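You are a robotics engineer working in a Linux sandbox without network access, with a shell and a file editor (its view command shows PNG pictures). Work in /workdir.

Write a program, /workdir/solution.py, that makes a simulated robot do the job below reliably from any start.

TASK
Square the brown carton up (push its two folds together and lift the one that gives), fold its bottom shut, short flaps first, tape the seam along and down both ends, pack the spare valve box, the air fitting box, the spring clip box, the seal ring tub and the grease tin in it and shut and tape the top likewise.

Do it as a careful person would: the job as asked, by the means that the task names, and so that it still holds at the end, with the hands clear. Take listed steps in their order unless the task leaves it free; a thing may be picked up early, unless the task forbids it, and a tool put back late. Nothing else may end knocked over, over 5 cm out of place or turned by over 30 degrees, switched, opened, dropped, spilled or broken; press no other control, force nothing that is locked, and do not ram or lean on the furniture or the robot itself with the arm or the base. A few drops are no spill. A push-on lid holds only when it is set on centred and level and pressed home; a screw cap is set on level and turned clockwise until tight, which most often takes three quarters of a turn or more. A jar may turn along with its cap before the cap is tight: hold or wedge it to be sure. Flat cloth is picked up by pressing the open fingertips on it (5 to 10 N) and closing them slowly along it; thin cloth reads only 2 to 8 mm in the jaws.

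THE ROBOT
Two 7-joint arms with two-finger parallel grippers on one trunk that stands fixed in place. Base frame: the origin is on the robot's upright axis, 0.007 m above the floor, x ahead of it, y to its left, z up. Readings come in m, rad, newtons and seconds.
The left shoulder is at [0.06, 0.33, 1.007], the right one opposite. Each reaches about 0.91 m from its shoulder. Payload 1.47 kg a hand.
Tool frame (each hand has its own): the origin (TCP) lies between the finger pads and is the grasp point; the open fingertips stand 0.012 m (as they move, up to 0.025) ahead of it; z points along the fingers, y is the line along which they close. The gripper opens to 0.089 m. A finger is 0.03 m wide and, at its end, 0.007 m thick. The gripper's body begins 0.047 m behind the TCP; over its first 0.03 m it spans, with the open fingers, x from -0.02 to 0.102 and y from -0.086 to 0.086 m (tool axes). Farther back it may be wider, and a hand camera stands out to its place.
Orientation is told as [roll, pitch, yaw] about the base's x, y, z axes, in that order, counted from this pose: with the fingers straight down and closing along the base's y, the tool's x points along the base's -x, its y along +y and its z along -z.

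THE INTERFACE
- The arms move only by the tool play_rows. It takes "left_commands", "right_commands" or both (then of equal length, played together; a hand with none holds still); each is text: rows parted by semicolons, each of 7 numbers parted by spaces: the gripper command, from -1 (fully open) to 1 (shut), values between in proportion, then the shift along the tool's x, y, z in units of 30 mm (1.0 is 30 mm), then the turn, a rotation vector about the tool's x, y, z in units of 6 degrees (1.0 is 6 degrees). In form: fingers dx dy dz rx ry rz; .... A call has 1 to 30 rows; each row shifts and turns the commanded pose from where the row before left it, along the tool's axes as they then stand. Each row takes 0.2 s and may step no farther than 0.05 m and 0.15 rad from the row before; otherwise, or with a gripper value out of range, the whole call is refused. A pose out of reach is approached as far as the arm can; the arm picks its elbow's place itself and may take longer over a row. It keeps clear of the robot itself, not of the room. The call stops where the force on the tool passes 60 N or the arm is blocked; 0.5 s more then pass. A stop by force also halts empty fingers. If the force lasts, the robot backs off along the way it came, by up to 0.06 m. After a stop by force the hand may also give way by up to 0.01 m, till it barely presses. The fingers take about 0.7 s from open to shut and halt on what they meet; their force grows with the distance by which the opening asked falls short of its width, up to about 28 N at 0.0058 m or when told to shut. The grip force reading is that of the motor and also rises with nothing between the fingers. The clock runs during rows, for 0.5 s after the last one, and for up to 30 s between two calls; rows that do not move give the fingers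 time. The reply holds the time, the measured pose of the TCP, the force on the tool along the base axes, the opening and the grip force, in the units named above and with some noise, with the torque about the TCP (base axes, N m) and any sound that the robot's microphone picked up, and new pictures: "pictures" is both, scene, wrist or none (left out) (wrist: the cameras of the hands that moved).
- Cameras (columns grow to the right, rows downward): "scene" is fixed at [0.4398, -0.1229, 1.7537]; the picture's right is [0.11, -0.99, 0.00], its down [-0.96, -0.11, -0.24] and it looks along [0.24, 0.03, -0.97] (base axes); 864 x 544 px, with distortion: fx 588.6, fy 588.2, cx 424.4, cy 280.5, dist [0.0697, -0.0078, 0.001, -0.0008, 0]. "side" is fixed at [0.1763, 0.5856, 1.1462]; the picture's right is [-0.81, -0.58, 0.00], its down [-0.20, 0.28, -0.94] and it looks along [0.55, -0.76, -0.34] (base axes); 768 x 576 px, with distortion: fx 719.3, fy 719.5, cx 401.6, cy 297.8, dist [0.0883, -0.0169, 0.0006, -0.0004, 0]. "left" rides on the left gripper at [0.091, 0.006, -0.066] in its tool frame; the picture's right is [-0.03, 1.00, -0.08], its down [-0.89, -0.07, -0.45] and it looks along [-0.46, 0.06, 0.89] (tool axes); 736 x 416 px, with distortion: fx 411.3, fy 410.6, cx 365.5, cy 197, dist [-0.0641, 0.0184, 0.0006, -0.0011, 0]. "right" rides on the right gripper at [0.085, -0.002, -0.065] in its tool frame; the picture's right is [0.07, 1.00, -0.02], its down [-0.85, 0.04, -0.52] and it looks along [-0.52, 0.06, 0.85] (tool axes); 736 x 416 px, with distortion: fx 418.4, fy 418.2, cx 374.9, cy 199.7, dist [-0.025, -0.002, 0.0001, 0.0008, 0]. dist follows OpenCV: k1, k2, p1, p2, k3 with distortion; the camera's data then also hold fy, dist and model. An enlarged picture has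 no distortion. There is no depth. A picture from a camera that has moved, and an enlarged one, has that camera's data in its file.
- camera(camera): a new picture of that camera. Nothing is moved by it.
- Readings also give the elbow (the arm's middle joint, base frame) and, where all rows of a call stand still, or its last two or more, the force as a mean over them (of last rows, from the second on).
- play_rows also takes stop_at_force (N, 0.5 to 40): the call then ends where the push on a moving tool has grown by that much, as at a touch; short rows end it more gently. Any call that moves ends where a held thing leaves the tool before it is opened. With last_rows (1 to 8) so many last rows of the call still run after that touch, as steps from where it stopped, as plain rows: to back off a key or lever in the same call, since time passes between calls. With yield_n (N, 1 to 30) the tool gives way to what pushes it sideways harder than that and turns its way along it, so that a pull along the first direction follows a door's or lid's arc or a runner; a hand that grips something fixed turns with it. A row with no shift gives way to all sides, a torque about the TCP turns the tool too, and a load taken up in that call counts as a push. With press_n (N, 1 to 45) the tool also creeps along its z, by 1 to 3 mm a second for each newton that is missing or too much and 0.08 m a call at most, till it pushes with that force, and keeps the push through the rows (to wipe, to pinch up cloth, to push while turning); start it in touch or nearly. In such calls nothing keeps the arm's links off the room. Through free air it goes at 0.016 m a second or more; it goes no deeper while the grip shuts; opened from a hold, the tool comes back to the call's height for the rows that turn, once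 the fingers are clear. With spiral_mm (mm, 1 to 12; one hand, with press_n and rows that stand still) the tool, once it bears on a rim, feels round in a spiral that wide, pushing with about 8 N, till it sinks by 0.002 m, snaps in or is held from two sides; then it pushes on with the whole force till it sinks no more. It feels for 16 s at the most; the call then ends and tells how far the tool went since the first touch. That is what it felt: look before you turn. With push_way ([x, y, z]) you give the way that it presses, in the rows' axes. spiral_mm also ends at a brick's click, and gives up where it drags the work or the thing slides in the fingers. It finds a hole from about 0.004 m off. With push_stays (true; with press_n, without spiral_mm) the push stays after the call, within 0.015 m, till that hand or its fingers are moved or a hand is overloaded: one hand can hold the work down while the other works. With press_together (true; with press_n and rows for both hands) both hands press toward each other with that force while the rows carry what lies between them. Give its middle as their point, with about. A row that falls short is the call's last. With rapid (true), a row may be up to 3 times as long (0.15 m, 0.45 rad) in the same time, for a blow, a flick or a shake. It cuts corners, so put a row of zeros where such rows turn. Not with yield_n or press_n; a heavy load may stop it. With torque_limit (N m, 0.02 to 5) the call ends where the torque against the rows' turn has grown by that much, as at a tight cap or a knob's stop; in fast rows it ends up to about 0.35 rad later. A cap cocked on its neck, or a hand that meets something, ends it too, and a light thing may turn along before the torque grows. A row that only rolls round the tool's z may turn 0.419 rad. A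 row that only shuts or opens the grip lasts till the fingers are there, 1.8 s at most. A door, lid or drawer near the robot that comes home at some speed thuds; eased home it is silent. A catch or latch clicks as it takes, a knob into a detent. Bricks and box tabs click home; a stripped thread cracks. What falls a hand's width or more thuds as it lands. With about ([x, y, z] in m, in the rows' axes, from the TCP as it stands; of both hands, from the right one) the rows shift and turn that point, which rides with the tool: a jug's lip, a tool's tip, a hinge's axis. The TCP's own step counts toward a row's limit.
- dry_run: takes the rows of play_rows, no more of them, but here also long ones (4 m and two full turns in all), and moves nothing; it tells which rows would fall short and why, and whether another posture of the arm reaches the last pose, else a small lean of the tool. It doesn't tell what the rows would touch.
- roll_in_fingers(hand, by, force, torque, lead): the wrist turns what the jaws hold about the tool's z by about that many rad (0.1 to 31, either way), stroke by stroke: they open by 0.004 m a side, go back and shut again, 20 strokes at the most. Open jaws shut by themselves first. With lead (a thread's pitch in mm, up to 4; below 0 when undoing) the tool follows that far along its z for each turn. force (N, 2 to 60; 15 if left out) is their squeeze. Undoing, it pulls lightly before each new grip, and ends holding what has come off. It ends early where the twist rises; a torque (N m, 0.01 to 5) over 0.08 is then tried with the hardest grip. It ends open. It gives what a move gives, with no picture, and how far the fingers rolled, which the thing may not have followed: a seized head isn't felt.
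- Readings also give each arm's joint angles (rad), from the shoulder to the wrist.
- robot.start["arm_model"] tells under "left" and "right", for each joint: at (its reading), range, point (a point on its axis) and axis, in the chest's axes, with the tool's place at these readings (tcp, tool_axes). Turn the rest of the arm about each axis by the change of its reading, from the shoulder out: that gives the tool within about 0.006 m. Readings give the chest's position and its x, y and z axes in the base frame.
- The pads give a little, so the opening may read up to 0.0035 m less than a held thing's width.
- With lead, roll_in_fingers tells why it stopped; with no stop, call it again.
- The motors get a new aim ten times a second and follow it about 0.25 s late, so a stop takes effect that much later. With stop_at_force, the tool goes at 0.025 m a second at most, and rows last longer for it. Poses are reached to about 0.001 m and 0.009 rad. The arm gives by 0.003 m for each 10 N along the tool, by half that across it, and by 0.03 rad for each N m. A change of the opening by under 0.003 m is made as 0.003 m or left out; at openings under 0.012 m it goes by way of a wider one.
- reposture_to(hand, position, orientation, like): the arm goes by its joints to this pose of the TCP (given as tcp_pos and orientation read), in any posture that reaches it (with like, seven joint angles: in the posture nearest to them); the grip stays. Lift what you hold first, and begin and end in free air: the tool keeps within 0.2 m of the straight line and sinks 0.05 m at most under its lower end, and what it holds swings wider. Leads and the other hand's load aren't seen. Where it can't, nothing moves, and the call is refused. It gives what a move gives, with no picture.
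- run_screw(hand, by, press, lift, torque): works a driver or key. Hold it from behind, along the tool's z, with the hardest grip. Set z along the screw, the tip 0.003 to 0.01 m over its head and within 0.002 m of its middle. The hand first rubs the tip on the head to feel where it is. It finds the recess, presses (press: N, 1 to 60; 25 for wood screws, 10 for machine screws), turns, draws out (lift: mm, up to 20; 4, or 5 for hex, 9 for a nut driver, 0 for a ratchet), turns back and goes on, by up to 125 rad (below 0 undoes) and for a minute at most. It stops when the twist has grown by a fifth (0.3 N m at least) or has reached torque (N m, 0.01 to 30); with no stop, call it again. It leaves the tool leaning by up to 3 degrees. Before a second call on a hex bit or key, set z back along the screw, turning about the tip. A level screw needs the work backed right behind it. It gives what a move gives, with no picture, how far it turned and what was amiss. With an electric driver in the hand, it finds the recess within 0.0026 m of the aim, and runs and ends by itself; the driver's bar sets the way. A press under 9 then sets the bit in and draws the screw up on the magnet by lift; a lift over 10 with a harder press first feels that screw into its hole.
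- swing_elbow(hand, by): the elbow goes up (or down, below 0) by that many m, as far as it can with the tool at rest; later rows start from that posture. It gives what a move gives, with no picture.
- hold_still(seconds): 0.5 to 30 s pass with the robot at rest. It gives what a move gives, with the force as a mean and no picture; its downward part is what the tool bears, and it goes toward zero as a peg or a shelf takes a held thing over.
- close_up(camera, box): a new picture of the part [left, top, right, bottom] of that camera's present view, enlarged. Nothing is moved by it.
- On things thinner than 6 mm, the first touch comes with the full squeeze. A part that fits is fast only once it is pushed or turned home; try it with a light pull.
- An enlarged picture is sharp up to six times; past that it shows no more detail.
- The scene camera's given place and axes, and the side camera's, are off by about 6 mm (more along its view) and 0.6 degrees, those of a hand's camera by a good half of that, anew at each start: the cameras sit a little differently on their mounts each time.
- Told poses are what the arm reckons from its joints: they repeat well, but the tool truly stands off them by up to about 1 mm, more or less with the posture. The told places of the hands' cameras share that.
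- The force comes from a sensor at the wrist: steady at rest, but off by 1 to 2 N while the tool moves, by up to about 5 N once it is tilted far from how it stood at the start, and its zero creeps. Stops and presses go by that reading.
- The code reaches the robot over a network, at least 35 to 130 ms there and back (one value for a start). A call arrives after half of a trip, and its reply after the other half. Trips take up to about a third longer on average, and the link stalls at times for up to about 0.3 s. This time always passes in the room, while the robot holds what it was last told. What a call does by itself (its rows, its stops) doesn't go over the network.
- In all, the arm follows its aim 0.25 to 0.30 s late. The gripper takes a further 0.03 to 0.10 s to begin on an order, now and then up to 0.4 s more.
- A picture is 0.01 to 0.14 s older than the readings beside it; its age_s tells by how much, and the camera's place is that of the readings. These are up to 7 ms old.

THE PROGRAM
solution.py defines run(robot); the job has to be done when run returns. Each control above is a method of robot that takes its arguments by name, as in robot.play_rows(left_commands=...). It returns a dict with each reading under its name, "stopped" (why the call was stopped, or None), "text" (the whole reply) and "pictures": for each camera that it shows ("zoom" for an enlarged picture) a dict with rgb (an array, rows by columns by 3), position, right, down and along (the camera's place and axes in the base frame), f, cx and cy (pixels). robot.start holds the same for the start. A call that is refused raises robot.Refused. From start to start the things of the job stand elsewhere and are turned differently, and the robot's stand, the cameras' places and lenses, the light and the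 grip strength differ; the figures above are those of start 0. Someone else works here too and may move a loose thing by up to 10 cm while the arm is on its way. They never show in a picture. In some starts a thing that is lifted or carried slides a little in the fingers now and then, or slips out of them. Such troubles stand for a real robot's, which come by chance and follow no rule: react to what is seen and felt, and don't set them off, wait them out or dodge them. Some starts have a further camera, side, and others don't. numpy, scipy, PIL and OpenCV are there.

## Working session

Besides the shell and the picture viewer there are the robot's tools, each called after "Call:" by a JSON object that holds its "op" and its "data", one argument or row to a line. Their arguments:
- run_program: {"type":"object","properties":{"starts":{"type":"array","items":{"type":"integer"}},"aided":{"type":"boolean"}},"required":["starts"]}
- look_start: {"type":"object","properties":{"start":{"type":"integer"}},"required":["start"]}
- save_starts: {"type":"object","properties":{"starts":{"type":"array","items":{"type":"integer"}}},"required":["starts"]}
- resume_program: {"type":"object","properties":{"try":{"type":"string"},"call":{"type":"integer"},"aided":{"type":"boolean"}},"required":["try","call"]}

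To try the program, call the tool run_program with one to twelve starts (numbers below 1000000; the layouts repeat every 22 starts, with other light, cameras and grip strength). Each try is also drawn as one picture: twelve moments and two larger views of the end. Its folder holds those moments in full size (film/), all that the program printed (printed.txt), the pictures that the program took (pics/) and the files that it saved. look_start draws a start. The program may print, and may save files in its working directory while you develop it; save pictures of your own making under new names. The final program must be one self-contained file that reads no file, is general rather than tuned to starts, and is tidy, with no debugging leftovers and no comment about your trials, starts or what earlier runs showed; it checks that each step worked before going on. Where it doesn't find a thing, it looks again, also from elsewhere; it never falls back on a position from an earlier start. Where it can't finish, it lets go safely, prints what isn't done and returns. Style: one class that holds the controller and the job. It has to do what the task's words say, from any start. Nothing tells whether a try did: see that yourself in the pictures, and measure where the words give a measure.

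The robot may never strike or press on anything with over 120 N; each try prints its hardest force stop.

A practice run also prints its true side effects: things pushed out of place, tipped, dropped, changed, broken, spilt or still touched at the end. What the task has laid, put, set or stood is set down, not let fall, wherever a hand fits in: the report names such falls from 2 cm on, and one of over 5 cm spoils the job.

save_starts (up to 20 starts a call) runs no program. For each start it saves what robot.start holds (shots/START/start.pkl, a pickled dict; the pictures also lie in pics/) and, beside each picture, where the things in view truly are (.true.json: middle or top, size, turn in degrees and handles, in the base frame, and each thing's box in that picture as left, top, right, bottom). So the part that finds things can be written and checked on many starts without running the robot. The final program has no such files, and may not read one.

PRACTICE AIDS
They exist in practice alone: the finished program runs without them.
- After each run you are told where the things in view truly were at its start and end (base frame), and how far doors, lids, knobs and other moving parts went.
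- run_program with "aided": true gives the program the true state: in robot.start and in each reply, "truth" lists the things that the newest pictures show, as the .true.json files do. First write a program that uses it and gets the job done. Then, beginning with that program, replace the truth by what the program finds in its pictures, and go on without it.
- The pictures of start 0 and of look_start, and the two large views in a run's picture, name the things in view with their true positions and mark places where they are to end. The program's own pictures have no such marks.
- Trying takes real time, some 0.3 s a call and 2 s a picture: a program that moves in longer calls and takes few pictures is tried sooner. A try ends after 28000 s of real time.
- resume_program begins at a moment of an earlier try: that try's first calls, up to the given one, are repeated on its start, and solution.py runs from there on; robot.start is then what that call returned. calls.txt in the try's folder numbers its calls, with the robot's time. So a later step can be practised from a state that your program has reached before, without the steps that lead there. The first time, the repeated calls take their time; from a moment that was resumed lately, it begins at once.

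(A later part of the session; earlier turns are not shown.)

View /workdir/v/a.png

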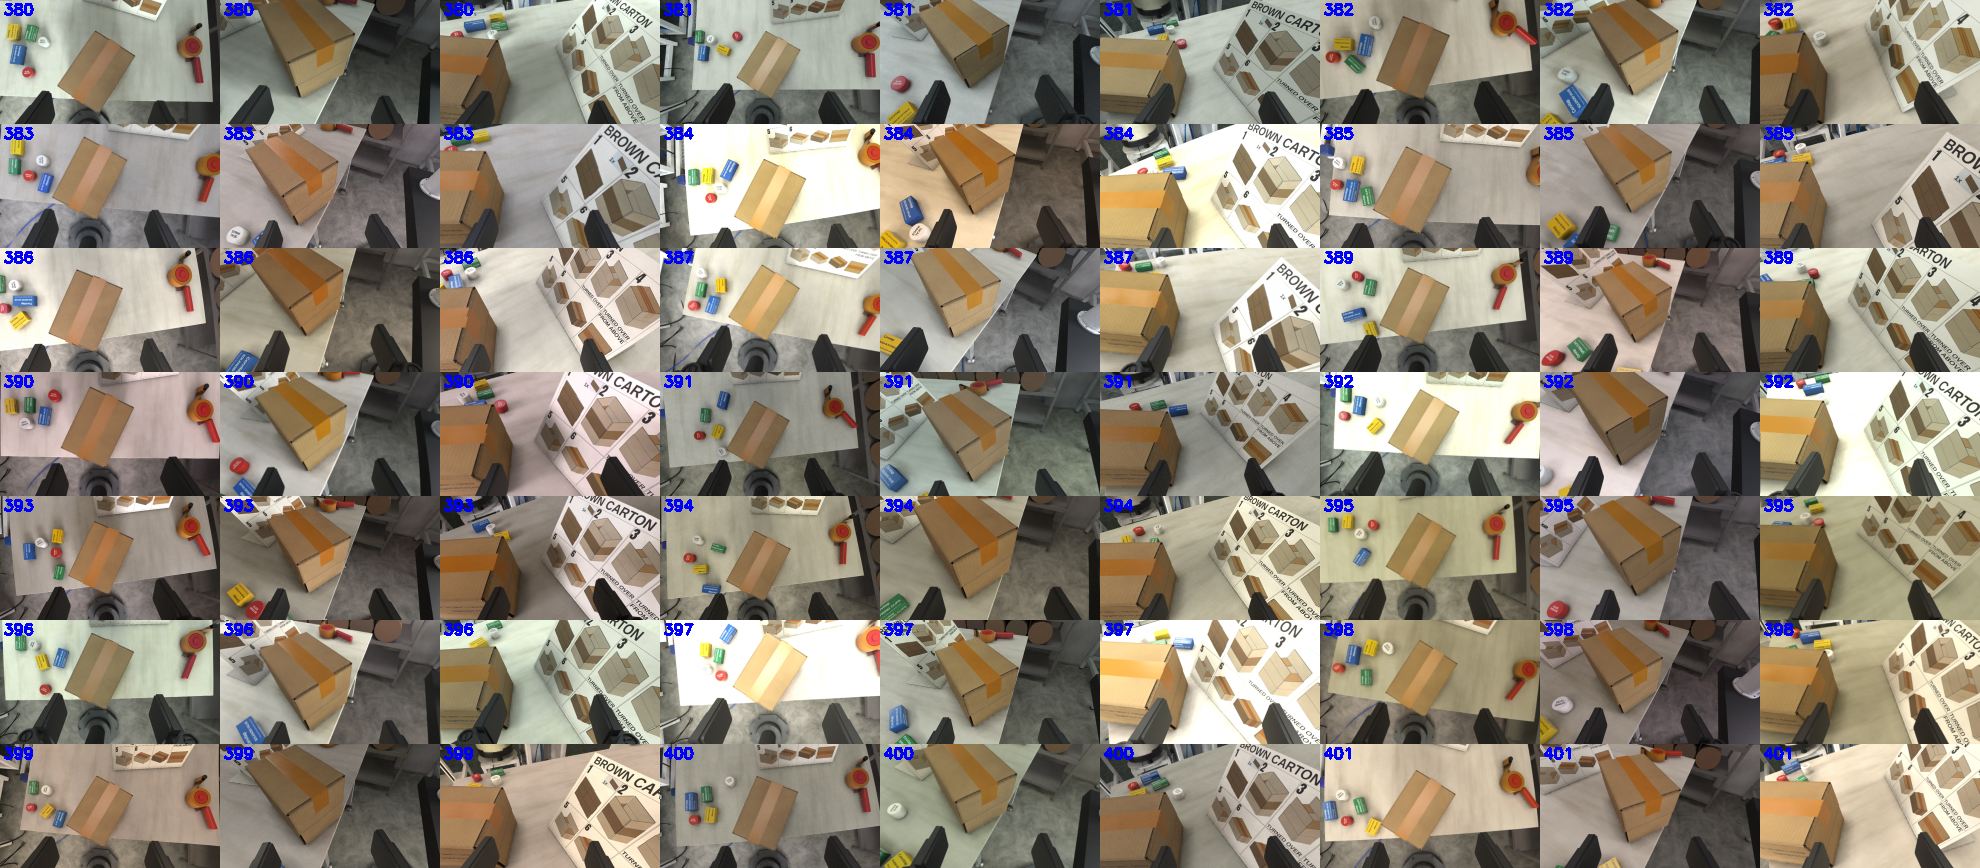

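View /workdir/v/b.png

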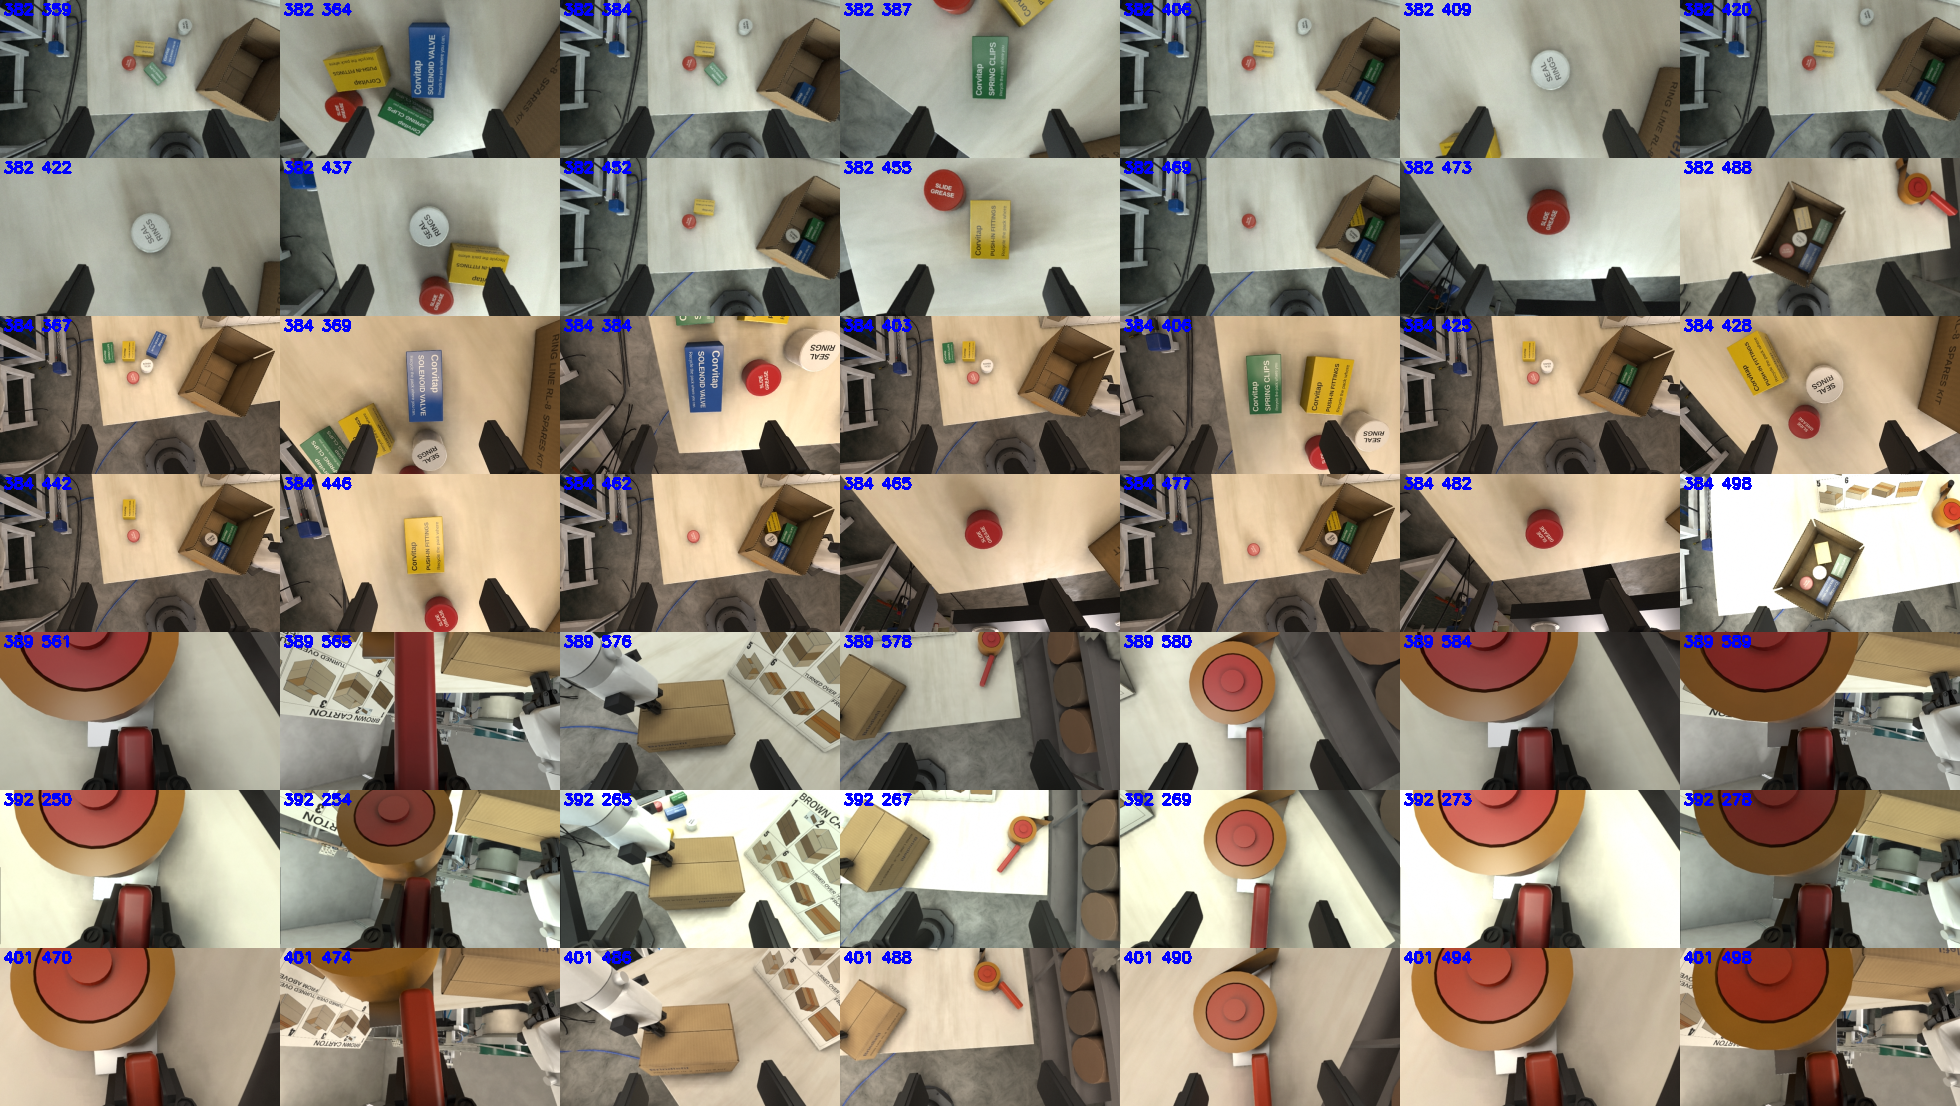

